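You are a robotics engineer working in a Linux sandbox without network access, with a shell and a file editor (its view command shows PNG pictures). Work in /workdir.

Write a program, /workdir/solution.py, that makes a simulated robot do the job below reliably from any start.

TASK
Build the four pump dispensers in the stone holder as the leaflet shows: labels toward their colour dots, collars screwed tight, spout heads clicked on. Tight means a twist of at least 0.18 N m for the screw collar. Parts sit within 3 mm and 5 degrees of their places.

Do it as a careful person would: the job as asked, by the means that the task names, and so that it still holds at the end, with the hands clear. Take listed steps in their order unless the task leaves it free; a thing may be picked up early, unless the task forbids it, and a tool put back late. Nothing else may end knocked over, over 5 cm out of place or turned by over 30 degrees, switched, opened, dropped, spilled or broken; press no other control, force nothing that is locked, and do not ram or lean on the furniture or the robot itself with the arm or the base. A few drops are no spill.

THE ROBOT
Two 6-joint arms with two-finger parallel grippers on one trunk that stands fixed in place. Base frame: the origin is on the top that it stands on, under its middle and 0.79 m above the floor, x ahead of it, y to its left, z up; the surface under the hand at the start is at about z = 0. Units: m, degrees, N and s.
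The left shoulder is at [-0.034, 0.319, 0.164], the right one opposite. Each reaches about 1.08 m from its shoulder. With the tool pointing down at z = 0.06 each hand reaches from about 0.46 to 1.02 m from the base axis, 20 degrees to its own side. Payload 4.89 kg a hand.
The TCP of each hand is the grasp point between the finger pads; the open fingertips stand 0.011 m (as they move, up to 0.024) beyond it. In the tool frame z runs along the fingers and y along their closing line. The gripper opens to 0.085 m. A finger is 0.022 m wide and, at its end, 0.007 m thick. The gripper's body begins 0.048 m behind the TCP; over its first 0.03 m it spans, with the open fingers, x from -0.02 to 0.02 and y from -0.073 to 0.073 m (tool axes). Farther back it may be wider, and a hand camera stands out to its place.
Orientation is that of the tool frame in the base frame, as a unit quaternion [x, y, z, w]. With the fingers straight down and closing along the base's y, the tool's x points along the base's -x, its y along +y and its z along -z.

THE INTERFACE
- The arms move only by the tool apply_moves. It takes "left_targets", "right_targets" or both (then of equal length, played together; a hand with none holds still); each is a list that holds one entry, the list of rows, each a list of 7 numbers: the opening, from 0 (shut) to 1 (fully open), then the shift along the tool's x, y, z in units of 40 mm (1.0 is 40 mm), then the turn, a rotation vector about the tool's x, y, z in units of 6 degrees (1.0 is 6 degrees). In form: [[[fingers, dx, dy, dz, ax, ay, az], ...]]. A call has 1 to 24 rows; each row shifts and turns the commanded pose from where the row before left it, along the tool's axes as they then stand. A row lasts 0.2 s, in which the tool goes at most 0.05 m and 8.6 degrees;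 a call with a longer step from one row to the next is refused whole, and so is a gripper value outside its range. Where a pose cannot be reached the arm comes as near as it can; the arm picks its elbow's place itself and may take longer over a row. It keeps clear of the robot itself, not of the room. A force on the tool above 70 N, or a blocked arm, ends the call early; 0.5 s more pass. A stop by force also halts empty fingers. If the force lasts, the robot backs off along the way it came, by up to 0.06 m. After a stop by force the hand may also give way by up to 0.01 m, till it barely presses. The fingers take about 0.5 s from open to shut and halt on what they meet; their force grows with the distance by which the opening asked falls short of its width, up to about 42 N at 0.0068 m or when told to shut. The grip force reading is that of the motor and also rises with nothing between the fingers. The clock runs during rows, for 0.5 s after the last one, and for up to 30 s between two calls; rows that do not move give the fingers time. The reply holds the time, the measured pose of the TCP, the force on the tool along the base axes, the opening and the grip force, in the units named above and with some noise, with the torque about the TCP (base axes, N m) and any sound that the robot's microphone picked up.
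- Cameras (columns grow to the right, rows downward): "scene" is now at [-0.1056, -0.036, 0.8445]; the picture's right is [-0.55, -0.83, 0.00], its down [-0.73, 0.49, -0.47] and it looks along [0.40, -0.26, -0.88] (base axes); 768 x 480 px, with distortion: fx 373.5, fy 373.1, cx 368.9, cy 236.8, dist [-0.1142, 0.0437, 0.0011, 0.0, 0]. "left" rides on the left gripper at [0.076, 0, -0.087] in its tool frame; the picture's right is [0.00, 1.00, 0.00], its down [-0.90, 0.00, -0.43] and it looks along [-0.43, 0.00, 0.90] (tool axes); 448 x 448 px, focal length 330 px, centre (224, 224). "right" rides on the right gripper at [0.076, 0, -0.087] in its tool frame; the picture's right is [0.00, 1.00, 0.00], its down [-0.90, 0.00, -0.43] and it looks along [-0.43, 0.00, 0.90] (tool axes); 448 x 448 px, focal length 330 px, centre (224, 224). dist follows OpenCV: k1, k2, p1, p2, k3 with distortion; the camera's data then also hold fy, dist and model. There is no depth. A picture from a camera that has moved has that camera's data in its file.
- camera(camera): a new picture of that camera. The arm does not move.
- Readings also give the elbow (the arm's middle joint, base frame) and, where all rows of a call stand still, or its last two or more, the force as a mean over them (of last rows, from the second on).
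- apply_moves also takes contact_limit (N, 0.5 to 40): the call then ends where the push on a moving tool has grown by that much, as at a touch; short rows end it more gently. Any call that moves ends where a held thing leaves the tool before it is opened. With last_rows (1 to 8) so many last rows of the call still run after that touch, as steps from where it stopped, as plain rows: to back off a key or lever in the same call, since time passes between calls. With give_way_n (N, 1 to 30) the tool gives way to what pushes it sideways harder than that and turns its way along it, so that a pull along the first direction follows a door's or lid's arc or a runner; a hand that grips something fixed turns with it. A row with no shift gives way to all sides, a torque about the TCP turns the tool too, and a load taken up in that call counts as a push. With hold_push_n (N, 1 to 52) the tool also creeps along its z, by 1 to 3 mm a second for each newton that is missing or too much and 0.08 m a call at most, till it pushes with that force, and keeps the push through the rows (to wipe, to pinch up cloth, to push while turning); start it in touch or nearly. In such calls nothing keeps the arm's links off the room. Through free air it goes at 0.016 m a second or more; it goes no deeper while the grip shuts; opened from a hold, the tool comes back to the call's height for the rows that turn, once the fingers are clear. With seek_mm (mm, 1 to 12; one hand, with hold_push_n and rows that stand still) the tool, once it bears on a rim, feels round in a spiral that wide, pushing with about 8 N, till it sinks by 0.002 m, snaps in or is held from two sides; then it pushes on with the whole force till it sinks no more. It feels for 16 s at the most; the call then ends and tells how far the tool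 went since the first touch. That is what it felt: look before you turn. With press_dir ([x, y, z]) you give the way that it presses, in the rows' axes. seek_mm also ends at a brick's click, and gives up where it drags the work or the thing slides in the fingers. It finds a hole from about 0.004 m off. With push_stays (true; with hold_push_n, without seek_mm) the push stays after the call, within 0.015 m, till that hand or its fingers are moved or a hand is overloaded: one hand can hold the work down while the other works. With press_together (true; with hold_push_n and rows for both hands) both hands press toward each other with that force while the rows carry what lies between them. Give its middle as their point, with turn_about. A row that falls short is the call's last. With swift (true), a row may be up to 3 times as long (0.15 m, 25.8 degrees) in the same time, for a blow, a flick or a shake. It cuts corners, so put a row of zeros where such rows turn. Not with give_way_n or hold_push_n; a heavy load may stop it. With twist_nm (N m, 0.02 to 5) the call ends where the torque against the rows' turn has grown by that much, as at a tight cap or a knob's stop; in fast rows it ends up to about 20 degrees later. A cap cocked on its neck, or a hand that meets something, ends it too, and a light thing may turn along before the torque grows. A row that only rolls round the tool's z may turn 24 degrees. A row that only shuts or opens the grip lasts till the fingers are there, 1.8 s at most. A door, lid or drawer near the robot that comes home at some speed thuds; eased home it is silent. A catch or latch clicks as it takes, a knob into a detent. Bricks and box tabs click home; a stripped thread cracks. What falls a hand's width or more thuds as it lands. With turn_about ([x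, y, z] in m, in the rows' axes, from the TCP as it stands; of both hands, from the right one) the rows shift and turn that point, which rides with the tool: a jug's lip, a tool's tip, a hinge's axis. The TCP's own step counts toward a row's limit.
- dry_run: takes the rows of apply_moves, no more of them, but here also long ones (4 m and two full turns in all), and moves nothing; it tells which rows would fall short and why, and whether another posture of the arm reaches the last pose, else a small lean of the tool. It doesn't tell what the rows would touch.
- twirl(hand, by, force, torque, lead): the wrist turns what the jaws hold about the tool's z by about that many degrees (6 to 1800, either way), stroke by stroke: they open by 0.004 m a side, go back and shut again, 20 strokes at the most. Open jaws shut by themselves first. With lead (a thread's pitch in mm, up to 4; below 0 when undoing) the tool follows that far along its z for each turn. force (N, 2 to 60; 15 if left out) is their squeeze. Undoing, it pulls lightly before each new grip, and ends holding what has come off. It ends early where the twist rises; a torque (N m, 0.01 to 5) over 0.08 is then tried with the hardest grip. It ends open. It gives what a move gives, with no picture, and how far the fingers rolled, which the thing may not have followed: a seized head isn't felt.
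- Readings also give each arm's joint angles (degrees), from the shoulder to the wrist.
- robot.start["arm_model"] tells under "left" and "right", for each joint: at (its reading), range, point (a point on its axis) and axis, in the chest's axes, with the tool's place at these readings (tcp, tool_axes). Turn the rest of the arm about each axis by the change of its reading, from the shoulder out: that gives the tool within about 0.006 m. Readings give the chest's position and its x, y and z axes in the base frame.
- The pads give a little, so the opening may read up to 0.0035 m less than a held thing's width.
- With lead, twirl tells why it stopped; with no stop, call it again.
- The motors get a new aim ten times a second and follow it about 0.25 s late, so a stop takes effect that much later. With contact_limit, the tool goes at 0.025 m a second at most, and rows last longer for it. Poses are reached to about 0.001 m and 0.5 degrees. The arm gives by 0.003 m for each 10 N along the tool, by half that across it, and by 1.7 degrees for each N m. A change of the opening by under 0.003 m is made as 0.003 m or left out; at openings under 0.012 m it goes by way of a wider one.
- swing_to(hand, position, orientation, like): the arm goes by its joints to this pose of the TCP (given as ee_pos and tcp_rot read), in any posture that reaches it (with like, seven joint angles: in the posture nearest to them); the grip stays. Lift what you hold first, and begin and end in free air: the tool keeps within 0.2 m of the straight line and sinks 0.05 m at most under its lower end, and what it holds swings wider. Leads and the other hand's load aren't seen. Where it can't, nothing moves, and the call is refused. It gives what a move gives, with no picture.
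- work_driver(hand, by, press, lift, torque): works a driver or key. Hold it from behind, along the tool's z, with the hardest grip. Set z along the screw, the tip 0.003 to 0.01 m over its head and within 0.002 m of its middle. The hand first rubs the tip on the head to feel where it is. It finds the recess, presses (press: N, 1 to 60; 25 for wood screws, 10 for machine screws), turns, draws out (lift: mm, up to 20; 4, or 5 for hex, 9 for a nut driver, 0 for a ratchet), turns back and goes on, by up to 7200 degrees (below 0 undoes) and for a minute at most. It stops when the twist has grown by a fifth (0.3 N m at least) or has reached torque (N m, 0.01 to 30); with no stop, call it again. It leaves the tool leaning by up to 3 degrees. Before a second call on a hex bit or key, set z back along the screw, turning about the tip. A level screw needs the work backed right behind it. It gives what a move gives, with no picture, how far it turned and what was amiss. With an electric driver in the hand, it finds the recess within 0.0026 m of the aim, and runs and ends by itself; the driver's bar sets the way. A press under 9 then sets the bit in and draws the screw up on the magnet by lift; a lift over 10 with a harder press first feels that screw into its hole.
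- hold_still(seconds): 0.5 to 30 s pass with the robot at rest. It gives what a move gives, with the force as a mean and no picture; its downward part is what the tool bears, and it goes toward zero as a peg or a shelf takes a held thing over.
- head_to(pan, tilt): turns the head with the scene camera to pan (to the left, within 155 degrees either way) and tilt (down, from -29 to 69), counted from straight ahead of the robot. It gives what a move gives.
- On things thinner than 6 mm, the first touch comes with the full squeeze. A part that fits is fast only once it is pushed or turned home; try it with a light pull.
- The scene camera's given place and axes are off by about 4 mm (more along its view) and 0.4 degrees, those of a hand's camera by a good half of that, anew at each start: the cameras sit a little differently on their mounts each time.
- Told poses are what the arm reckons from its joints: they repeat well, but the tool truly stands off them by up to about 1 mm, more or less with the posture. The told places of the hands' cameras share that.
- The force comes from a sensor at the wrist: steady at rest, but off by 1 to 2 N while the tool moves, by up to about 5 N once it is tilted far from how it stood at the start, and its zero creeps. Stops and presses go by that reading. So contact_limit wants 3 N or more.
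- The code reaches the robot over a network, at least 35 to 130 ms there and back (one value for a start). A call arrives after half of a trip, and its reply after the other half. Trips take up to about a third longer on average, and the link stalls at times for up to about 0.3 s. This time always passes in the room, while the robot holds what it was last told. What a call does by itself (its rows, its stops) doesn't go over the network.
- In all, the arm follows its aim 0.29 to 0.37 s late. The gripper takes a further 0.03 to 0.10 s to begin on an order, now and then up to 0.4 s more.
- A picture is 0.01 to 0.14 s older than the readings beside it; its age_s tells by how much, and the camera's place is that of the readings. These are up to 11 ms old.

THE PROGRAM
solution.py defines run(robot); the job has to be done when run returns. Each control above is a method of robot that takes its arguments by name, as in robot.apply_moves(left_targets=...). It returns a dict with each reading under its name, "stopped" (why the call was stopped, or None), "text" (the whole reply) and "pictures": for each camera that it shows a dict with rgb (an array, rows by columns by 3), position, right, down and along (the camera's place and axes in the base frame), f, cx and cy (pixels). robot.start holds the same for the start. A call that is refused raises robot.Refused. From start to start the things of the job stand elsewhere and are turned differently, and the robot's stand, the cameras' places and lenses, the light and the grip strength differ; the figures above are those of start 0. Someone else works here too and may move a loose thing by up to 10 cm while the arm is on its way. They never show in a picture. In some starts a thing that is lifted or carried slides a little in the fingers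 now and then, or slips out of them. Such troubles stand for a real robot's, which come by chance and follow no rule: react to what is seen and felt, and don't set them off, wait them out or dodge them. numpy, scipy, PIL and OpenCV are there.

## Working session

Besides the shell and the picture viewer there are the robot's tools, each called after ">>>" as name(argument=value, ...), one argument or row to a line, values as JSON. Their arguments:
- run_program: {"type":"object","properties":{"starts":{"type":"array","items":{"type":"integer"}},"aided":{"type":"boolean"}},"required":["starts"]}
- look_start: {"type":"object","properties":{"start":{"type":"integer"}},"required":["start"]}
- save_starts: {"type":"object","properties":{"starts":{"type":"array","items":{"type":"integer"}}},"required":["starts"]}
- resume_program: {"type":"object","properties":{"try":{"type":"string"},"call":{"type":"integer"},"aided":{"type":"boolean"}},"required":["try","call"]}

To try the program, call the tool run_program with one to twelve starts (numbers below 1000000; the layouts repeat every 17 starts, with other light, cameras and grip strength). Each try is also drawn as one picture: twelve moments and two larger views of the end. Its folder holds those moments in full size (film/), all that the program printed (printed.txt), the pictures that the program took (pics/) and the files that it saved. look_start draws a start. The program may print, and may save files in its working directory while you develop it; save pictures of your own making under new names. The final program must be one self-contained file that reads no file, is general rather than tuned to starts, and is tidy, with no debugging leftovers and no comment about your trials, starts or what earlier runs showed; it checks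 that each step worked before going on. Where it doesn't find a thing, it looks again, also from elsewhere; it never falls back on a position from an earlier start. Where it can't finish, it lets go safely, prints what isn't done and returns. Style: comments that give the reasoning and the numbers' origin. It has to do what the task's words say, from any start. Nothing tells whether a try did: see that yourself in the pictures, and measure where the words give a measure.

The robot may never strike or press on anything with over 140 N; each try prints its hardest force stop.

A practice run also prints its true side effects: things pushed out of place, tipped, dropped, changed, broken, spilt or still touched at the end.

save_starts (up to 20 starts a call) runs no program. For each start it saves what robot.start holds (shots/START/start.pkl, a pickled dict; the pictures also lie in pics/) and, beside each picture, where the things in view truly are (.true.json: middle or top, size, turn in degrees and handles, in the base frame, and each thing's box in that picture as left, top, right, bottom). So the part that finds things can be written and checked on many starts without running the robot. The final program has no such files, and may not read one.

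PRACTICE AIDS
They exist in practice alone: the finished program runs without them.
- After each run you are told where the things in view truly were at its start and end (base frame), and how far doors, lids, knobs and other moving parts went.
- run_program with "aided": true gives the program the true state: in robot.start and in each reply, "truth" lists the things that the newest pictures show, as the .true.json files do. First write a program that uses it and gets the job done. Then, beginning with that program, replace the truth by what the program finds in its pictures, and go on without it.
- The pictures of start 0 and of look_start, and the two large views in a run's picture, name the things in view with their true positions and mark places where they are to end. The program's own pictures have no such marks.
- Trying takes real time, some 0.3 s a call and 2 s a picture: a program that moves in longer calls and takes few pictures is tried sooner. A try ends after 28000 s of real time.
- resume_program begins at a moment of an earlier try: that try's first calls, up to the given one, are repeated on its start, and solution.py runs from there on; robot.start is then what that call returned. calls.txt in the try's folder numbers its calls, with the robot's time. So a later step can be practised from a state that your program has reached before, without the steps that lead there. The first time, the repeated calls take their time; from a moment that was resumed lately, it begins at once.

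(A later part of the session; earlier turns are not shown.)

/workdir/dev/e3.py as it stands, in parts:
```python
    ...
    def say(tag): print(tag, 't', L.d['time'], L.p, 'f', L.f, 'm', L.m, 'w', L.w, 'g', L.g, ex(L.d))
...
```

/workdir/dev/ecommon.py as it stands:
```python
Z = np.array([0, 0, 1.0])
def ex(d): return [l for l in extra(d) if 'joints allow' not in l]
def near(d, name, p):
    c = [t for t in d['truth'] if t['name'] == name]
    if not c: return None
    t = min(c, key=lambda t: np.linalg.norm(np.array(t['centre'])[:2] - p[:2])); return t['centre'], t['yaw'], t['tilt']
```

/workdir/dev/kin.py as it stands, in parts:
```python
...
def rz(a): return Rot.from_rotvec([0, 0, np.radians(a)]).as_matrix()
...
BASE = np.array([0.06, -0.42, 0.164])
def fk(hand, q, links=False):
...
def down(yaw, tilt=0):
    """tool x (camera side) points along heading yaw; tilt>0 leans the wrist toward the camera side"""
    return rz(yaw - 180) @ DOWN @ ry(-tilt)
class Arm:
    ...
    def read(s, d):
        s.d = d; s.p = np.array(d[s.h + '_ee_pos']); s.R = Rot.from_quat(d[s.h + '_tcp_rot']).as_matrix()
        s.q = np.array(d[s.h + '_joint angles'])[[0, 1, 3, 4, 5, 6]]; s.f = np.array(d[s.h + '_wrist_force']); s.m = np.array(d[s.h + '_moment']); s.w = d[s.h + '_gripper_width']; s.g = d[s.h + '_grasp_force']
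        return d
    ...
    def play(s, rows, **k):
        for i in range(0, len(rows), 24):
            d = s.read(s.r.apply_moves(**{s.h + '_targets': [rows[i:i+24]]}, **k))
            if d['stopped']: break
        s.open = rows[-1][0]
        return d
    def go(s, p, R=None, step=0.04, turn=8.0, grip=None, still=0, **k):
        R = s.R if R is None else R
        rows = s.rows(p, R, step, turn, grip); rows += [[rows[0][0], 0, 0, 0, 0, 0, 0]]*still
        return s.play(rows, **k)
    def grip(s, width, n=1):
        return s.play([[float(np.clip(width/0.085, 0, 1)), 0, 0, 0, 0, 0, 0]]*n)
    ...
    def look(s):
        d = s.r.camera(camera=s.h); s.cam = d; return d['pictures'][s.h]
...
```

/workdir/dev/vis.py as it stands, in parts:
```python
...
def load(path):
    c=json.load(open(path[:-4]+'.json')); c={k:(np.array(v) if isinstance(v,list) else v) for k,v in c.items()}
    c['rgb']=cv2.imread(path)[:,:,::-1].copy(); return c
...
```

View /workdir/start0/pics/000_scene.png

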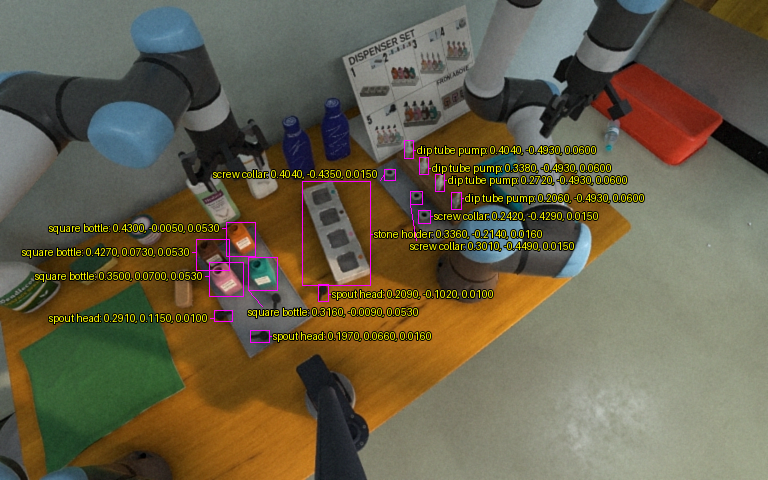

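```bash
cd /workdir; cat > dev/layouts.py <<'E'
import json,glob,pickle,numpy as np
def things(s):
    out=[]
    for f in sorted(glob.glob(f'shots/{s}/pics/*.true.json')):
        for t in json.load(open(f))['things']:
            if not any(o['name']==t['name'] and o['centre']==t['centre'] for o in out): out.append(t)
    return out
if __name__=='__main__':
  for s in range(17):
    T=things(s); d=pickle.load(open(f'shots/{s}/start.pkl','rb'))
    print('==',s,'R q',d['right_joint angles'],'L',d['left_ee_pos'], 'head',[v for k,v in d.items() if 'head' in k])
    for n,k in [('stone holder','H'),('square bottle','B'),('dip tube pump','P'),('screw collar','C'),('spout head','S')]:
        print(' ',k,' '.join('(%.3f,%.3f,%.0f%s)'%(t['centre'][0],t['centre'][1],t['yaw'],'' if t['foot_top_z'][0]<0.003 else 't') for t in T if t['name']==n))
    o=set(t['name'] for t in T)-{'stone holder','square bottle','dip tube pump','screw collar','spout head'}
    if o: print(o)
E
python3 dev/layouts.py; python3 -c "
import pickle
d=pickle.load(open('/workdir/shots/0/start.pkl','rb')); print(d.keys()); print(d['text'][:3000]); print({k:(v if k!='rgb' else v.shape) for k,v in d['pictures']['scene'].items()})"
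```

```text
== 0 R q [140.7, -88.5, 0.0, 105.0, 16.6, 89.9, 140.6] L [0.3835, -0.0607, 0.3057] head [[-33.5, 61.7]]
  H (0.336,-0.214,-12)
  B (0.430,-0.005,-88t) (0.350,0.070,-88t) (0.427,0.073,-88t) (0.316,-0.009,-108t)
  P (0.206,-0.493,-90t) (0.272,-0.493,-90t) (0.338,-0.493,-90t) (0.404,-0.493,-90t)
  C (0.242,-0.429,-5t) (0.142,-0.527,-29) (0.301,-0.449,-78t) (0.404,-0.435,-90t)
  S (0.291,0.115,-20) (0.209,-0.102,-140) (0.197,0.066,157t)
== 1 R q [-88.9, 32.6, 0.0, 52.9, 85.5, 89.9, -88.8] L [0.3885, -0.0198, 0.34] head [[-39.7, 68.8]]
  H (0.297,-0.257,177)
  B (0.420,-0.021,-90t) (0.281,0.054,-43t) (0.420,0.057,-90t) (0.343,-0.021,-90t)
  P (0.404,-0.493,-90t)
  C (0.259,-0.431,-123t) (0.405,-0.583,162) (0.404,-0.435,-90t)
  S (0.185,0.105,-17) (0.221,-0.160,101) (0.200,0.034,-86t) (0.223,-0.109,-43)
{'flip lid', 'bottle cap', 'lotion bottle'}
== 2 R q [-30.1, -22.7, 0.0, 117.3, 94.7, 90.0, -30.1] L [0.466, -0.0864, 0.3119] head [[-22.3, 62.5]]
  H (0.275,-0.221,-175)
  B (0.420,-0.021,-90t) (0.282,0.123,-180) (0.420,0.057,-90t) (0.343,-0.021,-90t)
  P (0.338,-0.493,-90t) (0.404,-0.493,-90t)
  C (0.289,-0.436,-164t) (0.352,-0.574,-79) (0.404,-0.435,-90t)
  S (0.200,0.108,-45) (0.262,0.004,-88t) (0.177,0.032,-73t) (0.232,-0.106,61)
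{'flip lid', 'bottle cap'}
== 3 R q [-39.9, -21.5, 0.0, 121.5, 100.1, 90.1, -40.0] L [0.4705, -0.0625, 0.2562] head [[-22.0, 63.5]]
  H (0.290,-0.130,-90)
  B (0.411,0.082,-89t) (0.332,0.158,-89t) (0.409,0.160,-89t) (0.334,0.080,-89t)
  P (0.338,-0.393,-90t) (0.404,-0.393,-90t)
  C (0.159,-0.284,-88) (0.365,-0.473,-104) (0.435,-0.476,96)
  S (0.254,0.187,-142t) (0.228,0.054,116t) (0.174,0.192,-149t) (0.202,-0.140,119)
{'bottle cap'}
== 4 R q [-88.4, 0.4, 0.0, 88.1, 88.4, 89.9, -88.4] L [0.5611, -0.0239, 0.3214] head [[-30.0, 61.7]]
  H (0.327,-0.336,110)
  B (0.420,-0.121,-90t) (0.343,-0.043,-90t) (0.420,-0.043,-90t) (0.324,-0.127,54t)
  P (0.206,-0.593,-90t)
  C (0.225,-0.654,-74) (0.343,-0.660,167)
  S (0.167,0.014,-26) (0.258,-0.096,-109t) (0.318,0.013,85) (0.201,-0.121,-90t)
{'lid', 'flip lid', 'bottle cap', 'lotion bottle'}
== 5 R q [-35.1, -25.9, 0.0, 123.6, 97.7, 90.0, -35.1] L [0.4654, -0.093, 0.3116] head [[-8.6, 63.2]]
  H (0.285,-0.174,-8)
  B (0.420,0.079,-90t) (0.343,0.157,-90t) (0.420,0.157,-90t) (0.333,0.082,-38t)
  P (0.272,-0.393,-90t) (0.338,-0.393,-90t) (0.404,-0.393,-90t)
  C (0.255,-0.338,151t) (0.377,-0.484,158) (0.404,-0.335,-90t)
  S (0.289,0.218,118) (0.191,0.064,23t) (0.288,0.148,39t) (0.228,-0.021,-35)
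{'bottle cap'}
== 6 R q [-88.7, 33.3, 0.0, 59.6, 93.0, 89.9, -88.8] L [0.4721, -0.0531, 0.2789] head [[-32.0, 62.1]]
  H (0.274,-0.235,-92)
  B (0.425,-0.031,-136t) (0.343,0.057,-90t) (0.420,0.057,-90t) (0.343,-0.021,-90t)
  P (0.404,-0.493,-90t)
  C (0.410,-0.567,-79) (0.403,-0.448,-130t)
  S (0.282,0.105,21) (0.182,-0.146,-86) (0.167,0.109,21) (0.185,-0.055,-37t)
{'flip lid', 'bottle cap', 'lotion bottle'}
== 7 R q [-88.8, 33.0, 0.0, 64.4, 97.4, 90.0, -88.9] L [0.4735, -0.0376, 0.2754] head [[-24.4, 61.1]]
  H (0.299,-0.296,178)
  B (0.417,-0.022,-91t) (0.341,0.057,-91t) (0.418,0.056,-91t) (0.340,-0.021,-91t)
  P (0.404,-0.493,-90t)
  C (0.344,-0.419,50t)
  S (0.264,0.077,-25t) (0.206,-0.136,-47) (0.197,0.047,163t) (0.264,-0.029,-28t)
{'powder bottle', 'flip lid', 'bottle cap', 'lotion bottle'}
== 8 R q [-37.2, -9.7, 0.0, 100.9, 91.4, 89.8, -37.2] L [0.4674, -0.082, 0.3232] head [[-20.0, 63.9]]
  H (0.333,-0.136,-62)
  B (0.416,0.093,-88t) (0.337,0.168,-88t) (0.414,0.171,-88t) (0.339,0.090,-88t)
  P (0.339,-0.391,-88t) (0.405,-0.389,-88t)
  C (0.296,-0.349,102t) (0.338,-0.484,-95) (0.392,-0.482,-140)
  S (0.266,0.140,95t) (0.188,0.037,-167) (0.178,0.138,-20t) (0.196,-0.190,154)
{'bottle cap'}
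== 9 R q [-88.8, 32.8, 0.0, 64.6, 97.6, 90.1, -88.8] L [0.4727, -0.0421, 0.2861] head [[-15.5, 61.0]]
  H (0.317,-0.255,-8)
  B (0.441,-0.025,-90t) (0.364,0.053,-90t) (0.441,0.053,-90t) (0.364,-0.025,-90t)
  P (0.404,-0.493,-90t)
  C (0.400,-0.547,-72) (0.404,-0.435,-90t)
  S (0.287,0.024,-152t) (0.274,-0.052,58t) (0.229,0.025,8t) (0.201,-0.121,-40)
{'flip lid', 'bottle cap', 'lotion bottle'}
== 10 R q [-42.0, -4.8, 0.0, 94.8, 90.1, 90.0, -41.9] L [0.4703, -0.0659, 0.2624] head [[-5.6, 64.9]]
  H (0.254,-0.209,179)
  B (0.420,0.079,-90t) (0.240,0.145,-178t) (0.379,0.165,-50t) (0.343,0.079,-90t)
  P (0.338,-0.393,-90t) (0.404,-0.393,-90t)
  C (0.272,-0.335,-90t) (0.404,-0.335,-90t)
  S (0.265,0.222,153) (0.188,-0.005,-171) (0.183,0.209,79) (0.219,-0.059,-103)
{'flip lid', 'bottle cap'}
== 11 R q [-88.8, 33.7, 0.0, 63.5, 97.1, 90.0, -88.8] L [0.4654, -0.093, 0.2634] head [[-41.3, 67.5]]
  H (0.295,-0.231,-94)
  B (0.420,-0.021,-90t) (0.339,0.072,-176t) (0.420,0.057,-90t) (0.318,-0.017,-120t)
  P (0.404,-0.493,-90t)
  C (0.184,-0.379,70) (0.338,-0.435,-90t)
  S (0.164,0.126,-141) (0.194,-0.099,-149) (0.189,0.044,-81t) (0.207,-0.210,7)
{'flip lid', 'bottle cap', 'lotion bottle'}
== 12 R q [-42.1, -39.9, 0.0, 124.5, 84.6, 90.1, -42.2] L [0.3848, -0.055, 0.3524] head [[-17.6, 63.9]]
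  H (0.272,-0.199,-3)
  B (0.430,0.082,-90t) (0.353,0.160,-90t) (0.430,0.160,-90t) (0.353,0.082,-90t)
  P (0.206,-0.393,-90t) (0.272,-0.393,-90t) (0.338,-0.393,-90t) (0.404,-0.393,-90t)
  C (0.184,-0.330,-72t) (0.272,-0.335,-90t) (0.417,-0.463,168) (0.404,-0.335,-90t)
  S (0.220,0.114,112t) (0.283,0.053,0t) (0.174,0.210,64)
== 13 R q [-45.0, -11.3, 0.0, 111.4, 100.3, 90.0, -45.1] L [0.5596, -0.0408, 0.3253] head [[-27.1, 62.0]]
  H (0.304,-0.186,-153)
  B (0.420,0.029,-90t) (0.343,0.107,-90t) (0.420,0.107,-90t) (0.343,0.029,-90t)
  P (0.338,-0.443,-90t) (0.404,-0.443,-90t)
  C (0.385,-0.526,-27) (0.340,-0.373,-81t)
  S (0.238,0.094,-3t) (0.259,0.020,8t) (0.209,0.174,137) (0.192,0.040,-66t)
{'flip lid', 'bottle cap'}
== 14 R q [-88.5, 2.2, 0.0, 97.7, 99.9, 90.0, -88.4] L [0.4657, -0.0938, 0.3109] head [[-25.7, 61.9]]
  H (0.248,-0.248,14)
  B (0.422,-0.074,-90t) (0.345,0.004,-90t) (0.422,0.004,-90t) (0.345,-0.074,-90t)
  P (0.211,-0.552,-87t) (0.409,-0.541,-87t)
  C (0.375,-0.475,-15t) (0.424,-0.475,176t)
  S (0.271,0.020,-22t) (0.265,-0.074,-90t) (0.190,0.076,146) (0.208,-0.055,-70t)
{'flip lid', 'bottle cap', 'lotion bottle'}
== 15 R q [-88.7, 16.1, 0.0, 89.0, 105.1, 90.1, -88.7] L [0.3882, -0.0183, 0.347] head [[-33.0, 58.0]]
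  H (0.332,-0.159,7)
  B (0.420,-0.021,-90t) (0.343,0.057,-90t) (0.420,0.057,-90t) (0.343,-0.021,-90t)
  P (0.404,-0.493,-90t)
  C (0.416,-0.585,178) (0.404,-0.435,-90t)
  S (0.313,0.120,135) (0.197,-0.303,-66) (0.187,0.051,-157t) (0.270,-0.018,-120t)
{'wipes lid', 'flip lid', 'bottle cap', 'lotion bottle'}
== 16 R q [-42.3, -30.8, 0.0, 111.1, 80.5, 90.1, -42.4] L [0.4732, -0.0383, 0.2693] head [[-21.3, 63.0]]
  H (0.297,-0.242,-17)
  B (0.420,-0.021,-90t) (0.343,0.057,-90t) (0.435,0.065,111t) (0.343,-0.021,-90t)
  P (0.272,-0.493,-90t) (0.338,-0.493,-90t) (0.404,-0.493,-90t)
  C (0.220,-0.448,-8t) (0.281,-0.419,158t) (0.314,-0.581,-143) (0.382,-0.576,137)
  S (0.239,0.078,-156t) (0.194,-0.105,21) (0.180,0.117,-59) (0.204,-0.031,131t)
dict_keys(['stopped', 'text', 'time', 'left_ee_pos', 'left_tcp_rot', 'left_wrist_force', 'left_moment', 'left_gripper_width', 'left_grasp_force', 'left_joint angles', 'left_elbow', 'right_ee_pos', 'right_tcp_rot', 'right_wrist_force', 'right_moment', 'right_gripper_width', 'right_grasp_force', 'right_joint angles', 'right_elbow', 'chest position', 'chest axes', 'head pan, tilt', 'pictures', 'arm_model'])
time: 0.0
left_ee_pos: [0.3835, -0.0607, 0.3057]
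left_tcp_rot: [0.0, 1.0, 0.0, 0.0]
left_wrist_force: [0.0, 0.0, 0.0]
left_moment: [0.0, 0.0, 0.0]
left_gripper_width: 0.0853
left_grasp_force: 0.0
left_joint angles: [42.7, 9.9, 0.0, 85.2, 95.1, 90.0, 42.7]
left_elbow: [0.109, 0.3649, 0.5831]
right_ee_pos: [0.1401, -0.6589, 0.309]
right_tcp_rot: [-0.001, 1.0, -0.001, 0.0]
right_wrist_force: [0.0, 0.0, 0.0]
right_moment: [0.0, 0.0, 0.0]
right_gripper_width: 0.0853
right_grasp_force: 0.0
right_joint angles: [140.7, -88.5, 0.0, 105.0, 16.6, 89.9, 140.6]
right_elbow: [0.384, -0.6939, 0.1751]
chest position: [0.0001, -0.0001, 0.164]
chest axes: [[1.0, 0.0, 0.0], [0.0, 1.0, 0.0], [0.0, 0.0, 1.0]]
head pan, tilt: [-33.5, 61.7]
{'position': array([-0.1056, -0.036 ,  0.8445]), 'right': array([-0.5523, -0.8336,  0.    ]), 'down': array([-0.7337,  0.4861, -0.4747]), 'along': array([ 0.3957, -0.2622, -0.8801]), 'f': 373.5, 'cx': 368.9, 'cy': 236.8, 'fy': 373.1, 'dist': array([-0.1142,  0.0437,  0.0011,  0.    ,  0.    ]), 'model': 'radial', 'age_s': 0.04, 'rgb': (480, 768, 3)}
```

```bash
cd /workdir; cat > dev/e8.py <<'E'
def goq(A, q):
    q0 = A.q.copy(); q = np.array(q, float); n = 2
    while True:
        P = [fk(A.h, q0 + (q - q0)*t) for t in np.linspace(0, 1, n)]; P[0] = (A.p, A.R)
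        rows = [[A.open] + list(a[1].T @ (b[0] - a[0])/0.04) + list(np.degrees(Rot.from_matrix(a[1].T @ b[1]).as_rotvec())/6) for a, b in zip(P, P[1:])]
        r = np.array(rows)
        if np.linalg.norm(r[:, 1:4], axis=1).max() < 1.1 and np.linalg.norm(r[:, 4:], axis=1).max() < 1.35: break
        n += 1
    d = A.play([[float(x) for x in r] for r in rows]); print('goq', q, '->', A.q, n, ex(d))
def run(robot):
    L, R = Arm(robot, 'left'), Arm(robot, 'right')
    goq(R, [0, -10, 40, 30, 90, 0]); goq(R, [60, -10, 15, 90, 90, 0])
    L.go([0.3, -0.2, 0.3], down(90))
    b = np.array([0.206, -0.393, 0])
    L.go(b + 0.2*Z, down(90), grip=0.04/0.085); L.go(b + 0.15*Z, down(90)); L.go(b + 0.109*Z, down(90)); print(L.p, ex(L.d)); L.grip(0); print(L.w)
    L.go(b + 0.2*Z, step=0.02); L.go([0.35, -0.1, 0.4], down(90))
    goq(R, [0, -30, 20, 90, 90, 0]); goq(R, [-25, -60, 20, 90, 90, 0])
    F = rz(R.q[0])
    for al, lat in [(0.0,0.27),(0.0,0.25),(0.0,0.23),(0.0,0.21),(0.0,0.19),(0.0,0.17),(0.02,0.17),(0.02,0.14),(0.04,0.14),(0.055,0.14),(0.07,0.14),(0.085,0.14),(0.04,0.17),(0.04,0.19),(0.04,0.21),(0.04, 0.1),(0.04,0.07)]:
        p = BASE*[1,1,0] + F @ [al, lat, 0]
        L.go(p + 0.39*Z, down(60)); L.go(p + 0.38*Z, down(60)); L.go(p + 0.27*Z, down(60), step=0.005, contact_limit=3)
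        print(al, lat, 'tip above axis', round(L.p[2] - 0.100 - 0.164, 4), F.T @ (L.p - BASE), L.f, [e[:110] for e in ex(L.d)])
        if (al, lat) == (0.0, 0.19): robot.camera(camera='scene'); L.look()
        L.go(p + 0.39*Z, down(60))
    L.look()
E
cd dev; cat kin.py ecommon.py e8.py > ../solution.py
```

```text
(no output)
```

>>> run_program(
  starts=[12],
  aided=true,
)

```text
start 12: the program ran to its end; ended at 157 s after 82 calls; force stops 0; side effects: pd pump0 is still touched; picture: runs/012_start12/film.png
truly, at the start (base frame, m): stone holder middle [0.272, -0.199, 0.016], turned -3.0 degrees; square bottle middle [0.43, 0.082, 0.053], turned -90.0 degrees; square bottle middle [0.353, 0.16, 0.053], turned -90.0 degrees; square bottle middle [0.43, 0.16, 0.053], turned -90.0 degrees; square bottle middle [0.353, 0.082, 0.053], turned -90.0 degrees; dip tube pump middle [0.206, -0.393, 0.06], turned -90.0 degrees; dip tube pump middle [0.272, -0.393, 0.06], turned -90.0 degrees; dip tube pump middle [0.338, -0.393, 0.06], turned -90.0 degrees; dip tube pump middle [0.404, -0.393, 0.06], turned -90.0 degrees; screw collar middle [0.184, -0.33, 0.015], turned -72.0 degrees; spout head middle [0.22, 0.114, 0.016], turned 112.0 degrees; screw collar middle [0.272, -0.335, 0.015], turned -90.0 degrees; spout head middle [0.283, 0.053, 0.016], turned 0.0 degrees; screw collar middle [0.417, -0.463, 0.009], turned 168.0 degrees; spout head middle [0.174, 0.21, 0.01], turned 64.0 degrees; screw collar middle [0.404, -0.335, 0.015], turned -90.0 degrees
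truly, at the end (base frame, m): stone holder middle [0.272, -0.199, 0.016], turned -3.0 degrees; square bottle middle [0.43, 0.16, 0.053], turned -90.0 degrees; dip tube pump middle [0.133, -0.36, 0.325], turned -124.0 degrees; dip tube pump middle [0.272, -0.393, 0.06], turned -90.0 degrees; dip tube pump middle [0.338, -0.393, 0.06], turned -90.0 degrees; dip tube pump middle [0.404, -0.393, 0.06], turned -90.0 degrees; screw collar middle [0.184, -0.33, 0.015], turned -72.0 degrees; screw collar middle [0.272, -0.335, 0.015], turned -90.0 degrees; screw collar middle [0.417, -0.463, 0.009], turned 168.0 degrees; screw collar middle [0.404, -0.335, 0.015], turned -90.0 degrees; spout head middle [0.199, -0.109, 0.01], turned -54.0 degrees; pump board middle [0.305, -0.365, 0.024], turned -90.0 degrees; wet wipe middle [0.151, -0.595, 0.036], its own corners [[0.091, -0.568, 0.026], [0.212, -0.583, 0.026], [0.216, -0.547, 0.037], [0.104, -0.557, 0.041]], 47% lying open; wet wipes pack middle [0.147, -0.608, 0.022], turned -7.0 degrees; wipes lid middle [0.139, -0.671, 0.055], turned to 163.2 degrees (shut 0.0, open 172.0)
truly, parts that move: wipes lid turns from 0 (shut) to 172 (open) degrees: 163.2 at the start, 163.2 to 163.2 on the way, 163.2 at the end
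 [-0.0001  0.2699  0.1058] [-0.3 -0.4  0.6] []
0.0 0.25 tip above axis 0.0057 [0.0004 0.2498 0.1057] [ 0.2 -0.1  0.7] []
0.0 0.23 tip above axis 0.0057 [0.0003 0.2296 0.1057] [0.1 0.5 0.5] []
0.0 0.21 tip above axis 0.0061 [-0.0002  0.2104  0.1061] [0.4 0.5 0.5] []
0.0 0.19 tip above axis 0.0146 [0.0013 0.1901 0.1146] [ 0.  -0.3 -0.2] ['left hand out of reach, approached as far as the arm can: row 23 (row 23: the arm would meet the other arm; sh', 'stopped in row 23 (left hand): the force on the tool changed by as much as was asked; the commanded pose now l']
0.0 0.17 tip above axis 0.0451 [0.0008 0.1701 0.1451] [-0.1  0.2 -0.3] ['stopped in row 16 (left hand): the force on the tool changed by as much as was asked; the commanded pose now l']
0.02 0.17 tip above axis 0.029 [0.0194 0.1702 0.129 ] [-0.4  0.  -0.4] ['stopped in row 20 (left hand): the force on the tool changed by as much as was asked; the commanded pose now l']
0.02 0.14 tip above axis 0.0582 [0.0205 0.1408 0.1582] [ 0.2 -0.3 -0.4] ['the right upper arm leant on something, up to 5 N', 'stopped in row 14 (left hand): the force on the tool changed by as much as was asked; the commanded pose now l']
0.04 0.14 tip above axis 0.0482 [0.0398 0.1394 0.1482] [-0.1 -0.1  0.5] ['stopped in row 16 (left hand): the force on the tool changed by as much as was asked; the commanded pose now l']
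0.055 0.14 tip above axis 0.0348 [0.0553 0.1408 0.1348] [ 0.1 -0.1 -0.2] ['stopped in row 19 (left hand): the force on the tool changed by as much as was asked; the commanded pose now l']
0.07 0.14 tip above axis 0.006 [0.0704 0.1403 0.106 ] [1.5 0.  1.8] []
0.085 0.14 tip above axis 0.006 [0.0855 0.1395 0.106 ] [0.1 0.2 0.3] []
0.04 0.17 tip above axis 0.0091 [0.0406 0.1696 0.1091] [ 0.1 -0.1  0. ] ['stopped in row 22 (left hand): the force on the tool changed by as much as was asked; the commanded pose now l']
0.04 0.19 tip above axis 0.006 [0.0403 0.1904 0.106 ] [-0.5 -0.1  0.4] []
0.04 0.21 tip above axis 0.0058 [0.0403 0.2099 0.1058] [0.  0.2 0.5] []
0.04 0.1 tip above axis 0.06 [0.0394 0.1003 0.16  ] [0.2 0.  0. ] ['the right upper arm leant on something, up to 7 N', 'stopped in row 14 (left hand): the force on the tool changed by as much as was asked; the commanded pose now l']
0.04 0.07 tip above axis 0.0547 [0.0405 0.0741 0.1547] [0.2 0.1 0. ] ['the right upper arm leant on something, up to 6 N', 'stopped in row 15 (left hand): the force on the tool changed by as much as was asked; the commanded pose now l']
```

```bash
cd /workdir; head -12 runs/012_start12/printed.txt | cut -c1-400; tail -5 runs/012_start12/calls.txt | cut -c1-300; ls runs/012_start12/pics
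```

```text
goq [  0. -10.  40.  30.  90.   0.] -> [  0.1 -10.3  40.4  30.3  90.2   0.1] 14 []
goq [ 60. -10.  15.  90.  90.   0.] -> [65.3 -8.4 13.3 89.8 95.1  0.6] 15 []
[ 0.2064 -0.3928  0.1086] []
0.0133
goq [  0. -30.  20.  90.  90.   0.] -> [ -0.2 -30.3  20.6  90.2  89.9   0.3] 9 []
goq [-25. -60.  20.  90.  90.   0.] -> [-25.  -59.7  19.3  89.5  89.9  -0.1] 12 []
0.0 0.27 tip above axis 0.0058 [-0.0001  0.2699  0.1058] [-0.3 -0.4  0.6] []
0.0 0.25 tip above axis 0.0057 [0.0004 0.2498 0.1057] [ 0.2 -0.1  0.7] []
0.0 0.23 tip above axis 0.0057 [0.0003 0.2296 0.1057] [0.1 0.5 0.5] []
0.0 0.21 tip above axis 0.0061 [-0.0002  0.2104  0.1061] [0.4 0.5 0.5] []
0.0 0.19 tip above axis 0.0146 [0.0013 0.1901 0.1146] [ 0.  -0.3 -0.2] ['left hand out of reach, approached as far as the arm can: row 23 (row 23: the arm would meet the other arm; sh', 'stopped in row 23 (left hand): the force on the tool changed by as much as was asked; the commanded pose now l']
0.0 0.17 tip above axis 0.0451 [0.0008 0.1701 0.1451] [-0.1  0.2 -0.3] ['stopped in row 16 (left hand): the force on the tool changed by as much as was asked; the commanded pose now l']
78 151.6 s apply_moves
79 152.4 s apply_moves
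80 156.0 s apply_moves
81 157.1 s apply_moves
82 157.1 s camera
000_left.json
000_left.png
000_right.json
000_right.png
000_scene.json
000_scene.png
040_scene.json
040_scene.png
041_left.json
041_left.png
102_left.json
102_left.png
```

View /workdir/runs/012_start12/film.png

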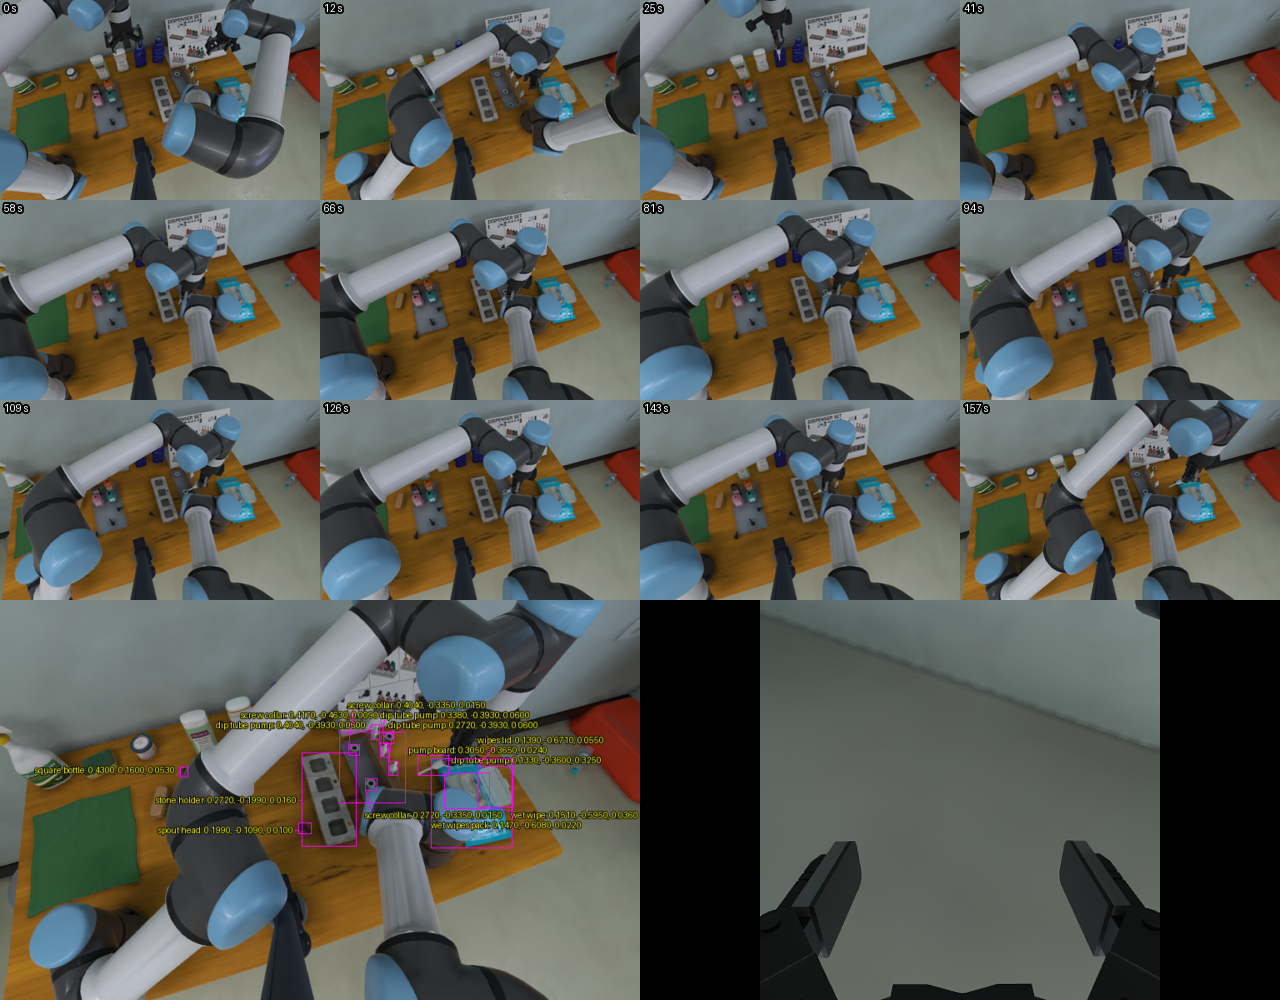

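```bash
cd /workdir; sed -n 1,40p dev/e3.py | cut -c1-220; cat > dev/e9.py <<'E'
def goq(A, q, say=True):
    q0 = A.q.copy(); q = np.array(q, float); n = 2
    while True:
        P = [fk(A.h, q0 + (q - q0)*t) for t in np.linspace(0, 1, n)]; P[0] = (A.p, A.R)
        rows = [[A.open] + list(a[1].T @ (b[0] - a[0])/0.04) + list(np.degrees(Rot.from_matrix(a[1].T @ b[1]).as_rotvec())/6) for a, b in zip(P, P[1:])]
        r = np.array(rows)
        if np.linalg.norm(r[:, 1:4], axis=1).max() < 1.1 and np.linalg.norm(r[:, 4:], axis=1).max() < 1.35: break
        n += 1
    d = A.play([[float(x) for x in r] for r in rows])
    if say: print('goq', q, '->', A.q, n, ex(d))
    return d
def run(robot):
    L, R = Arm(robot, 'left'), Arm(robot, 'right')
    goq(R, [-80, -20, 60, 90, 90, 0])
    b = np.array([0.345, -0.074, 0.006]); h = np.array([0.248, -0.248, 0]) + rz(14) @ [-0.102, 0, 0]
    L.go(b + 0.2*Z, down(180), grip=0.065/0.085); L.go(b + 0.12*Z, down(180)); L.go(b + 0.07*Z, down(180)); L.grip(0); print(L.w)
    L.go(b + 0.2*Z); L.go(h + 0.2*Z, down(104)); L.go(h + 0.12*Z, down(104)); L.go(h + 0.11*Z, down(104)); L.go(h + 0.07*Z, step=0.005, contact_limit=8); L.say(); print(ex(L.d))
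    L.grip(0.055); L.go(h + 0.25*Z); L.go([0.3, 0.1, 0.3], down(60))
    robot.camera(camera='scene')
    for q1 in (-20, -50, 10):
      for q0 in list(np.arange(-70, 10, 3.0)):
        d = goq(R, [q0, q1, 60 - q1 - 20, 90, 90, 0], False)
        t = near(d, 'square bottle', h)
        print(q1, q0, t, ex(d))
        if d['stopped'] or 'leant' in d['text']: break
      goq(R, [-70, q1, 60 - q1 - 20, 90, 90, 0])
    robot.camera(camera='scene')
E
cd dev; cat kin.py ecommon.py e9.py > ../solution.py
```

```text
def run(robot):
    L, R = Arm(robot, 'left'), Arm(robot, 'right')
    def ex(d): return [l for l in extra(d) if 'joints allow' not in l]
    def near(d, name, p):
        c = [t for t in d['truth'] if t['name'] == name]
        if not c: return None
        t = min(c, key=lambda t: np.linalg.norm(np.array(t['centre'])[:2] - p[:2])); return t['centre'], t['yaw'], t['tilt']
    def say(tag): print(tag, 't', L.d['time'], L.p, 'f', L.f, 'm', L.m, 'w', L.w, 'g', L.g, ex(L.d))
    R.swingq([0, -10, 40, 30, 90, 0]); R.swingq([60, -10, 15, 90, 90, 0]); print(R.p, ex(R.d))
    H = np.array([0.272, -0.199, 0]); u = rz(-3)
    pockets = [H + u[:, 0]*a for a in (0.102, 0.034, -0.034, -0.102)]
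    Z = np.array([0, 0, 1.0])
    def fine(p, Rm):
        L.go(p, Rm, still=1); L.go(p, Rm, still=1)
    for k, (b, off) in enumerate([((0.353, 0.082, 0), 0.0), ((0.43, 0.16, 0), 0.0015)]):
        b = np.array(b)
        L.go(b + 0.2*Z, down(90), grip=0.07/0.085); fine(b + 0.13*Z, down(90)); say('above'); L.look()
        L.go(b + 0.076*Z, down(90), step=0.02); say('at')
        L.grip(0); say('shut'); L.look()
        L.go(b + 0.2*Z, step=0.03); say('lifted')
        p = pockets[k] + [off, 0, 0]
        L.go(p + 0.2*Z, down(177)); fine(p + 0.11*Z, down(177)); say('over'); L.look(); print(near(L.cam, 'square bottle', p))
        L.go(p + 0.065*Z, down(177), step=0.005, contact_limit=8); say('in'); print(near(L.d, 'square bottle', p))
        L.grip(0.06); say('open'); L.go(p + 0.16*Z, down(177)); L.look(); print(near(L.cam, 'square bottle', p))
    for k, b in enumerate([(0.338, -0.393, 0), (0.272, -0.393, 0)]):
        b = np.array(b); p = pockets[k]
        L.go([L.p[0], L.p[1], 0.2]); L.go(b + 0.2*Z, down(90), grip=0.04/0.085); fine(b + 0.15*Z, down(90)); say('above'); L.look()
        L.go(b + 0.109*Z, down(90), step=0.02); say('at')
        L.grip(0); say('shut'); L.look()
        L.go(b + 0.16*Z, step=0.01); L.go(b + 0.22*Z); say('lifted')
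        L.go(p + 0.22*Z, down(90)); fine(p + 0.21*Z, down(90)); say('over'); L.look(); print(near(L.cam, 'dip tube pump', p))
        L.go(p + 0.12*Z, down(90), step=0.005, contact_limit=5); say('in'); print(near(L.d, 'dip tube pump', p))
        L.grip(0.04); say('open'); L.go(p + 0.18*Z, down(90)); L.look(); print(near(L.cam, 'dip tube pump', p))
    for k, b in enumerate([(0.272, -0.335, 0)]):
        b = np.array(b); p = pockets[k]
        L.go([L.p[0], L.p[1], 0.2]); L.go(b + 0.2*Z, down(90), grip=0.05/0.085); fine(b + 0.08*Z, down(90)); say('above'); L.look()
        L.go(b + 0.01*Z, down(90), step=0.005, contact_limit=4); say('floor'); L.go(L.p + 0.003*Z, down(90))
        L.grip(0); say('shut'); L.look()
        L.go(b + 0.2*Z); say('lifted')
        L.go(p + 0.2*Z, down(177)); fine(p + 0.165*Z, down(177)); say('over'); L.look(); print(near(L.cam, 'screw collar', p))
```

>>> run_program(
  starts=[14],
  aided=true,
)

```text
start 14: the program ran to its end; ended at 114 s after 100 calls; force stops 0; side effects: none; picture: runs/013_start14/film.png
truly, at the start (base frame, m): stone holder middle [0.248, -0.248, 0.016], turned 14.0 degrees; square bottle middle [0.422, -0.074, 0.053], turned -90.0 degrees; square bottle middle [0.345, 0.004, 0.053], turned -90.0 degrees; square bottle middle [0.422, 0.004, 0.053], turned -90.0 degrees; square bottle middle [0.345, -0.074, 0.053], turned -90.0 degrees; dip tube pump middle [0.211, -0.552, 0.06], turned -87.0 degrees; dip tube pump middle [0.409, -0.541, 0.06], turned -87.0 degrees; spout head middle [0.271, 0.02, 0.016], turned -22.0 degrees; spout head middle [0.265, -0.074, 0.016], turned -90.0 degrees; screw collar middle [0.375, -0.475, 0.015], turned -15.0 degrees; spout head middle [0.19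, 0.076, 0.01], turned 146.0 degrees; screw collar middle [0.424, -0.475, 0.015], turned 176.0 degrees; spout head middle [0.208, -0.055, 0.016], turned -70.0 degrees; flip lid middle [0.535, -0.048, 0.179], turned to -0.0 degrees (shut 0.0, open 150.0); bottle cap middle [0.561, -0.174, 0.15], turned -87.0 degrees; lotion bottle middle [0.535, -0.048, 0.087], turned -90.0 degrees
truly, at the end (base frame, m): stone holder middle [0.248, -0.248, 0.016], turned 14.0 degrees; square bottle middle [0.422, -0.074, 0.053], turned -90.0 degrees; square bottle middle [0.345, 0.004, 0.053], turned -90.0 degrees; square bottle middle [0.422, 0.004, 0.053], turned -90.0 degrees; square bottle middle [0.258, -0.164, 0.047], turned -124.0 degrees; dip tube pump middle [0.211, -0.552, 0.06], turned -87.0 degrees; dip tube pump middle [0.409, -0.541, 0.06], turned -87.0 degrees; spout head middle [0.271, 0.02, 0.016], turned -22.0 degrees; spout head middle [0.265, -0.074, 0.016], turned -90.0 degrees; screw collar middle [0.375, -0.475, 0.015], turned -15.0 degrees; spout head middle [0.19, 0.076, 0.01], turned 146.0 degrees; screw collar middle [0.424, -0.475, 0.015], turned 176.0 degrees; spout head middle [0.208, -0.055, 0.016], turned -70.0 degrees; nail brush middle [0.4, 0.12, 0.017], turned -20.0 degrees; flip lid middle [0.535, -0.048, 0.179], turned to -0.0 degrees (shut 0.0, open 150.0); spout board middle [0.317, -0.035, 0.005], turned -90.0 degrees
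truly, parts that move: flip lid turns from 0 (shut) to 150 (open) degrees: -0 at the start, -0 to -0 on the way, -0 at the end
47], -124.0, 0) []
-50 -43.0 ([0.258, -0.164, 0.047], -124.0, 0) []
-50 -40.0 ([0.258, -0.164, 0.047], -124.0, 0) []
-50 -37.0 ([0.258, -0.164, 0.047], -124.0, 0) []
-50 -34.0 ([0.258, -0.164, 0.047], -124.0, 0) []
-50 -31.0 ([0.258, -0.164, 0.047], -124.0, 0) []
-50 -28.0 ([0.258, -0.164, 0.047], -124.0, 0) []
-50 -25.0 ([0.258, -0.164, 0.047], -124.0, 0) []
-50 -22.0 ([0.258, -0.164, 0.047], -124.0, 0) []
-50 -19.0 ([0.258, -0.164, 0.047], -124.0, 0) []
-50 -16.0 ([0.258, -0.164, 0.047], -124.0, 0) []
-50 -13.0 ([0.258, -0.164, 0.047], -124.0, 0) []
-50 -10.0 ([0.258, -0.164, 0.047], -124.0, 0) []
-50 -7.0 ([0.258, -0.164, 0.047], -124.0, 0) []
-50 -4.0 ([0.258, -0.164, 0.047], -124.0, 0) []
-50 -1.0 ([0.258, -0.164, 0.047], -124.0, 0) []
-50 2.0 ([0.258, -0.164, 0.047], -124.0, 0) []
-50 5.0 ([0.258, -0.164, 0.047], -124.0, 0) []
-50 8.0 ([0.258, -0.164, 0.047], -124.0, 0) ["right hand out of reach, approached as far as the arm can: row 1 (row 1: the arm can't take that pose from this posture; short by 0.01 m and 3.0 degrees)"]
goq [-70. -50.  90.  90.  90.   0.] -> [-58.9 -47.6  90.4  92.1  98.4   7. ] 11 []
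10 -70.0 ([0.258, -0.164, 0.047], -124.0, 0) []
10 -67.0 ([0.258, -0.164, 0.047], -124.0, 0) []
10 -64.0 ([0.258, -0.164, 0.047], -124.0, 0) []
10 -61.0 ([0.258, -0.164, 0.047], -124.0, 0) []
10 -58.0 ([0.258, -0.164, 0.047], -124.0, 0) []
10 -55.0 ([0.258, -0.164, 0.047], -124.0, 0) []
10 -52.0 ([0.258, -0.164, 0.047], -124.0, 0) []
10 -49.0 ([0.258, -0.164, 0.047], -124.0, 0) []
10 -46.0 ([0.258, -0.164, 0.047], -124.0, 0) []
10 -43.0 ([0.258, -0.164, 0.047], -124.0, 0) []
10 -40.0 ([0.258, -0.164, 0.047], -124.0, 0) []
10 -37.0 ([0.258, -0.164, 0.047], -124.0, 0) []
10 -34.0 ([0.258, -0.164, 0.047], -124.0, 0) []
10 -31.0 ([0.258, -0.164, 0.047], -124.0, 0) []
10 -28.0 ([0.258, -0.164, 0.047], -124.0, 0) []
10 -25.0 ([0.258, -0.164, 0.047], -124.0, 0) []
10 -22.0 ([0.258, -0.164, 0.047], -124.0, 0) []
10 -19.0 ([0.258, -0.164, 0.047], -124.0, 0) []
10 -16.0 ([0.258, -0.164, 0.047], -124.0, 0) []
10 -13.0 ([0.258, -0.164, 0.047], -124.0, 0) []
10 -10.0 ([0.258, -0.164, 0.047], -124.0, 0) []
10 -7.0 ([0.258, -0.164, 0.047], -124.0, 0) []
10 -4.0 ([0.258, -0.164, 0.047], -124.0, 0) []
10 -1.0 ([0.258, -0.164, 0.047], -124.0, 0) []
10 2.0 ([0.258, -0.164, 0.047], -124.0, 0) []
10 5.0 ([0.258, -0.164, 0.047], -124.0, 0) []
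10 8.0 ([0.258, -0.164, 0.047], -124.0, 0) []
goq [-70.  10.  30.  90.  90.   0.] -> [-69.9   9.5  31.2  90.8  89.9   0.1] 20 []
```

```bash
cd /workdir; head -40 runs/013_start14/printed.txt | cut -c1-300
```

```text
goq [-80. -20.  60.  90.  90.   0.] -> [-79.9 -20.1  60.2  90.1  90.1   0.2] 15 []
0.044
 t 16.8 left p [ 0.258  -0.1637  0.2026] z [ 0.0019 -0.0006 -1.    ] f [ 0.5  0.2 -0.7] m [0.   0.07 0.  ] w 0.044 g 23.9 stop None
['left hand out of reach, approached as far as the arm can: row 1 (row 1: the arm would meet the other arm; short by 0.005 m and 0.0 degrees)']
-20 -70.0 ([0.258, -0.164, 0.047], -124.0, 0) []
-20 -67.0 ([0.258, -0.164, 0.047], -124.0, 0) []
-20 -64.0 ([0.258, -0.164, 0.047], -124.0, 0) []
-20 -61.0 ([0.258, -0.164, 0.047], -124.0, 0) []
-20 -58.0 ([0.258, -0.164, 0.047], -124.0, 0) []
-20 -55.0 ([0.258, -0.164, 0.047], -124.0, 0) []
-20 -52.0 ([0.258, -0.164, 0.047], -124.0, 0) []
-20 -49.0 ([0.258, -0.164, 0.047], -124.0, 0) []
-20 -46.0 ([0.258, -0.164, 0.047], -124.0, 0) []
-20 -43.0 ([0.258, -0.164, 0.047], -124.0, 0) []
-20 -40.0 ([0.258, -0.164, 0.047], -124.0, 0) []
-20 -37.0 ([0.258, -0.164, 0.047], -124.0, 0) []
-20 -34.0 ([0.258, -0.164, 0.047], -124.0, 0) []
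-20 -31.0 ([0.258, -0.164, 0.047], -124.0, 0) []
-20 -28.0 ([0.258, -0.164, 0.047], -124.0, 0) []
-20 -25.0 ([0.258, -0.164, 0.047], -124.0, 0) []
-20 -22.0 ([0.258, -0.164, 0.047], -124.0, 0) []
-20 -19.0 ([0.258, -0.164, 0.047], -124.0, 0) []
-20 -16.0 ([0.258, -0.164, 0.047], -124.0, 0) []
-20 -13.0 ([0.258, -0.164, 0.047], -124.0, 0) []
-20 -10.0 ([0.258, -0.164, 0.047], -124.0, 0) []
-20 -7.0 ([0.258, -0.164, 0.047], -124.0, 0) []
-20 -4.0 ([0.258, -0.164, 0.047], -124.0, 0) []
-20 -1.0 ([0.258, -0.164, 0.047], -124.0, 0) []
-20 2.0 ([0.258, -0.164, 0.047], -124.0, 0) []
-20 5.0 ([0.258, -0.164, 0.047], -124.0, 0) []
-20 8.0 ([0.258, -0.164, 0.047], -124.0, 0) []
goq [-70. -20.  60.  90.  90.   0.] -> [-70.5 -20.2  60.2  89.7  89.3  -0.4] 13 []
-50 -70.0 ([0.258, -0.164, 0.047], -124.0, 0) []
-50 -67.0 ([0.258, -0.164, 0.047], -124.0, 0) []
-50 -64.0 ([0.258, -0.164, 0.047], -124.0, 0) []
-50 -61.0 ([0.258, -0.164, 0.047], -124.0, 0) []
-50 -58.0 ([0.258, -0.164, 0.047], -124.0, 0) []
-50 -55.0 ([0.258, -0.164, 0.047], -124.0, 0) []
-50 -52.0 ([0.258, -0.164, 0.047], -124.0, 0) []
-50 -49.0 ([0.258, -0.164, 0.047], -124.0, 0) []
```

View /workdir/runs/013_start14/film.png

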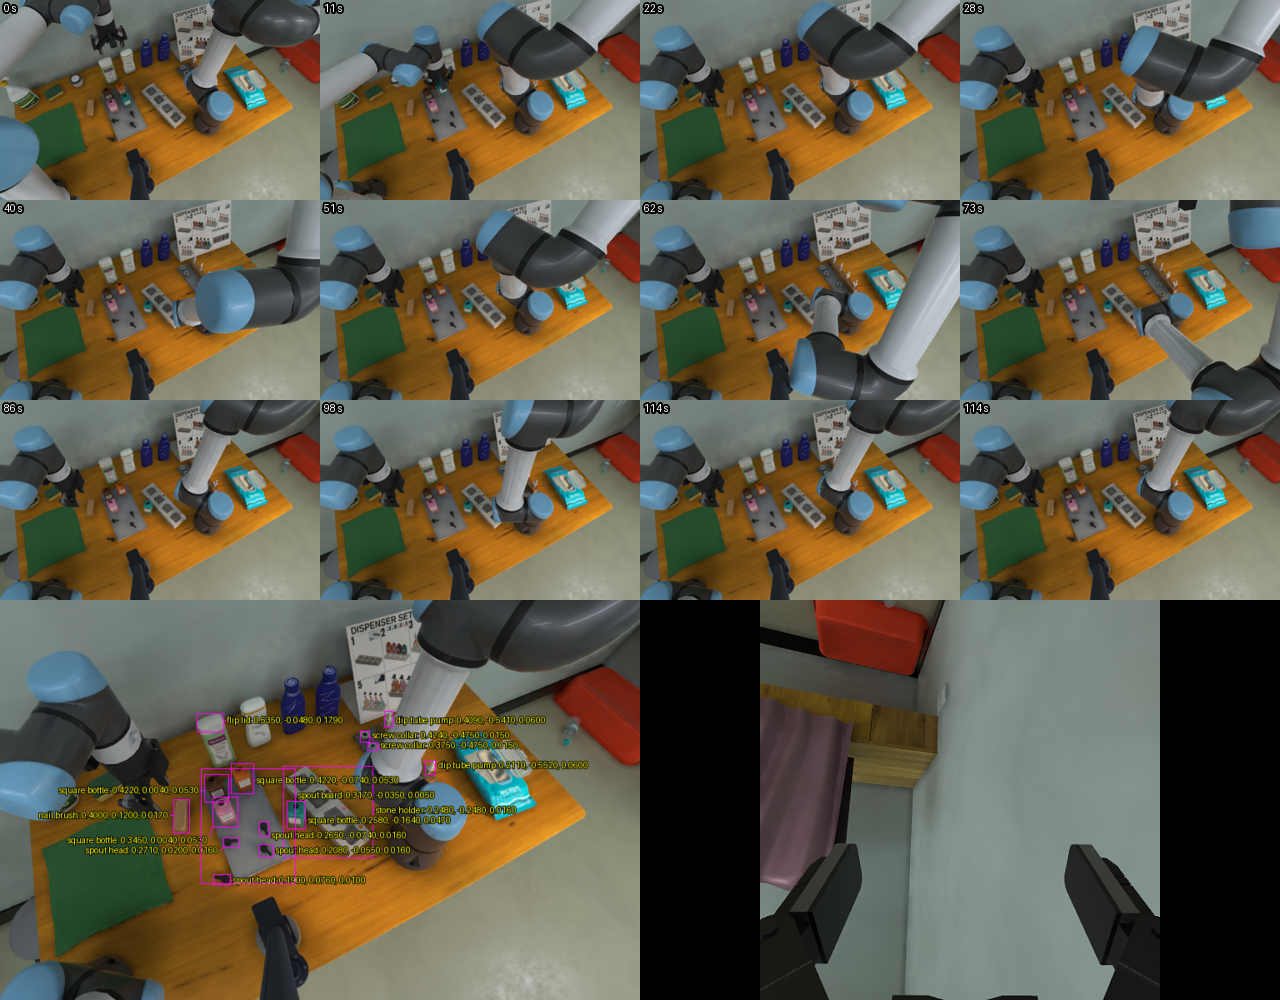

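```bash
cd /workdir; python3 - <<'E'
s=open('dev/e9.py').read()
s=s.replace("    goq(R, [-80, -20, 60, 90, 90, 0])\n","    goq(R, [-85, 30, 60, 90, 90, 0])\n")
s=s.replace("for q1 in (-20, -50, 10):","for q1 in (-30, 10):").replace("60 - q1 - 20, 90, 90, 0","70 - q1, 70, 90, 0").replace("np.arange(-70, 10, 3.0)","np.arange(-70, 0, 3.0)")
s=s.replace("L.go([0.3, 0.1, 0.3], down(60))","L.go([0.3, 0.2, 0.3], down(60))")
s=s.replace("[q0, q1, 70 - q1, 70, 90, 0]","[q0, q1, 60 - q1, 60, 90, 0]").replace("[-70, q1, 70 - q1, 70, 90, 0]","[-70, q1, 60 - q1, 60, 90, 0]")
open('dev/e9.py','w').write(s)
E
cd dev; cat kin.py ecommon.py e9.py > ../solution.py; python3 -c "
from kin import *
for q1 in (-30,10):
  for q0 in (-70,0): print(fk('right',[q0,q1,60-q1,60,90,0])[0])"
```

```text
[ 0.2636 -0.5875  0.4861]
[ 0.287  -0.286   0.4861]
[ 0.3615 -0.8565  0.5365]
[ 0.5733 -0.286   0.5365]
```

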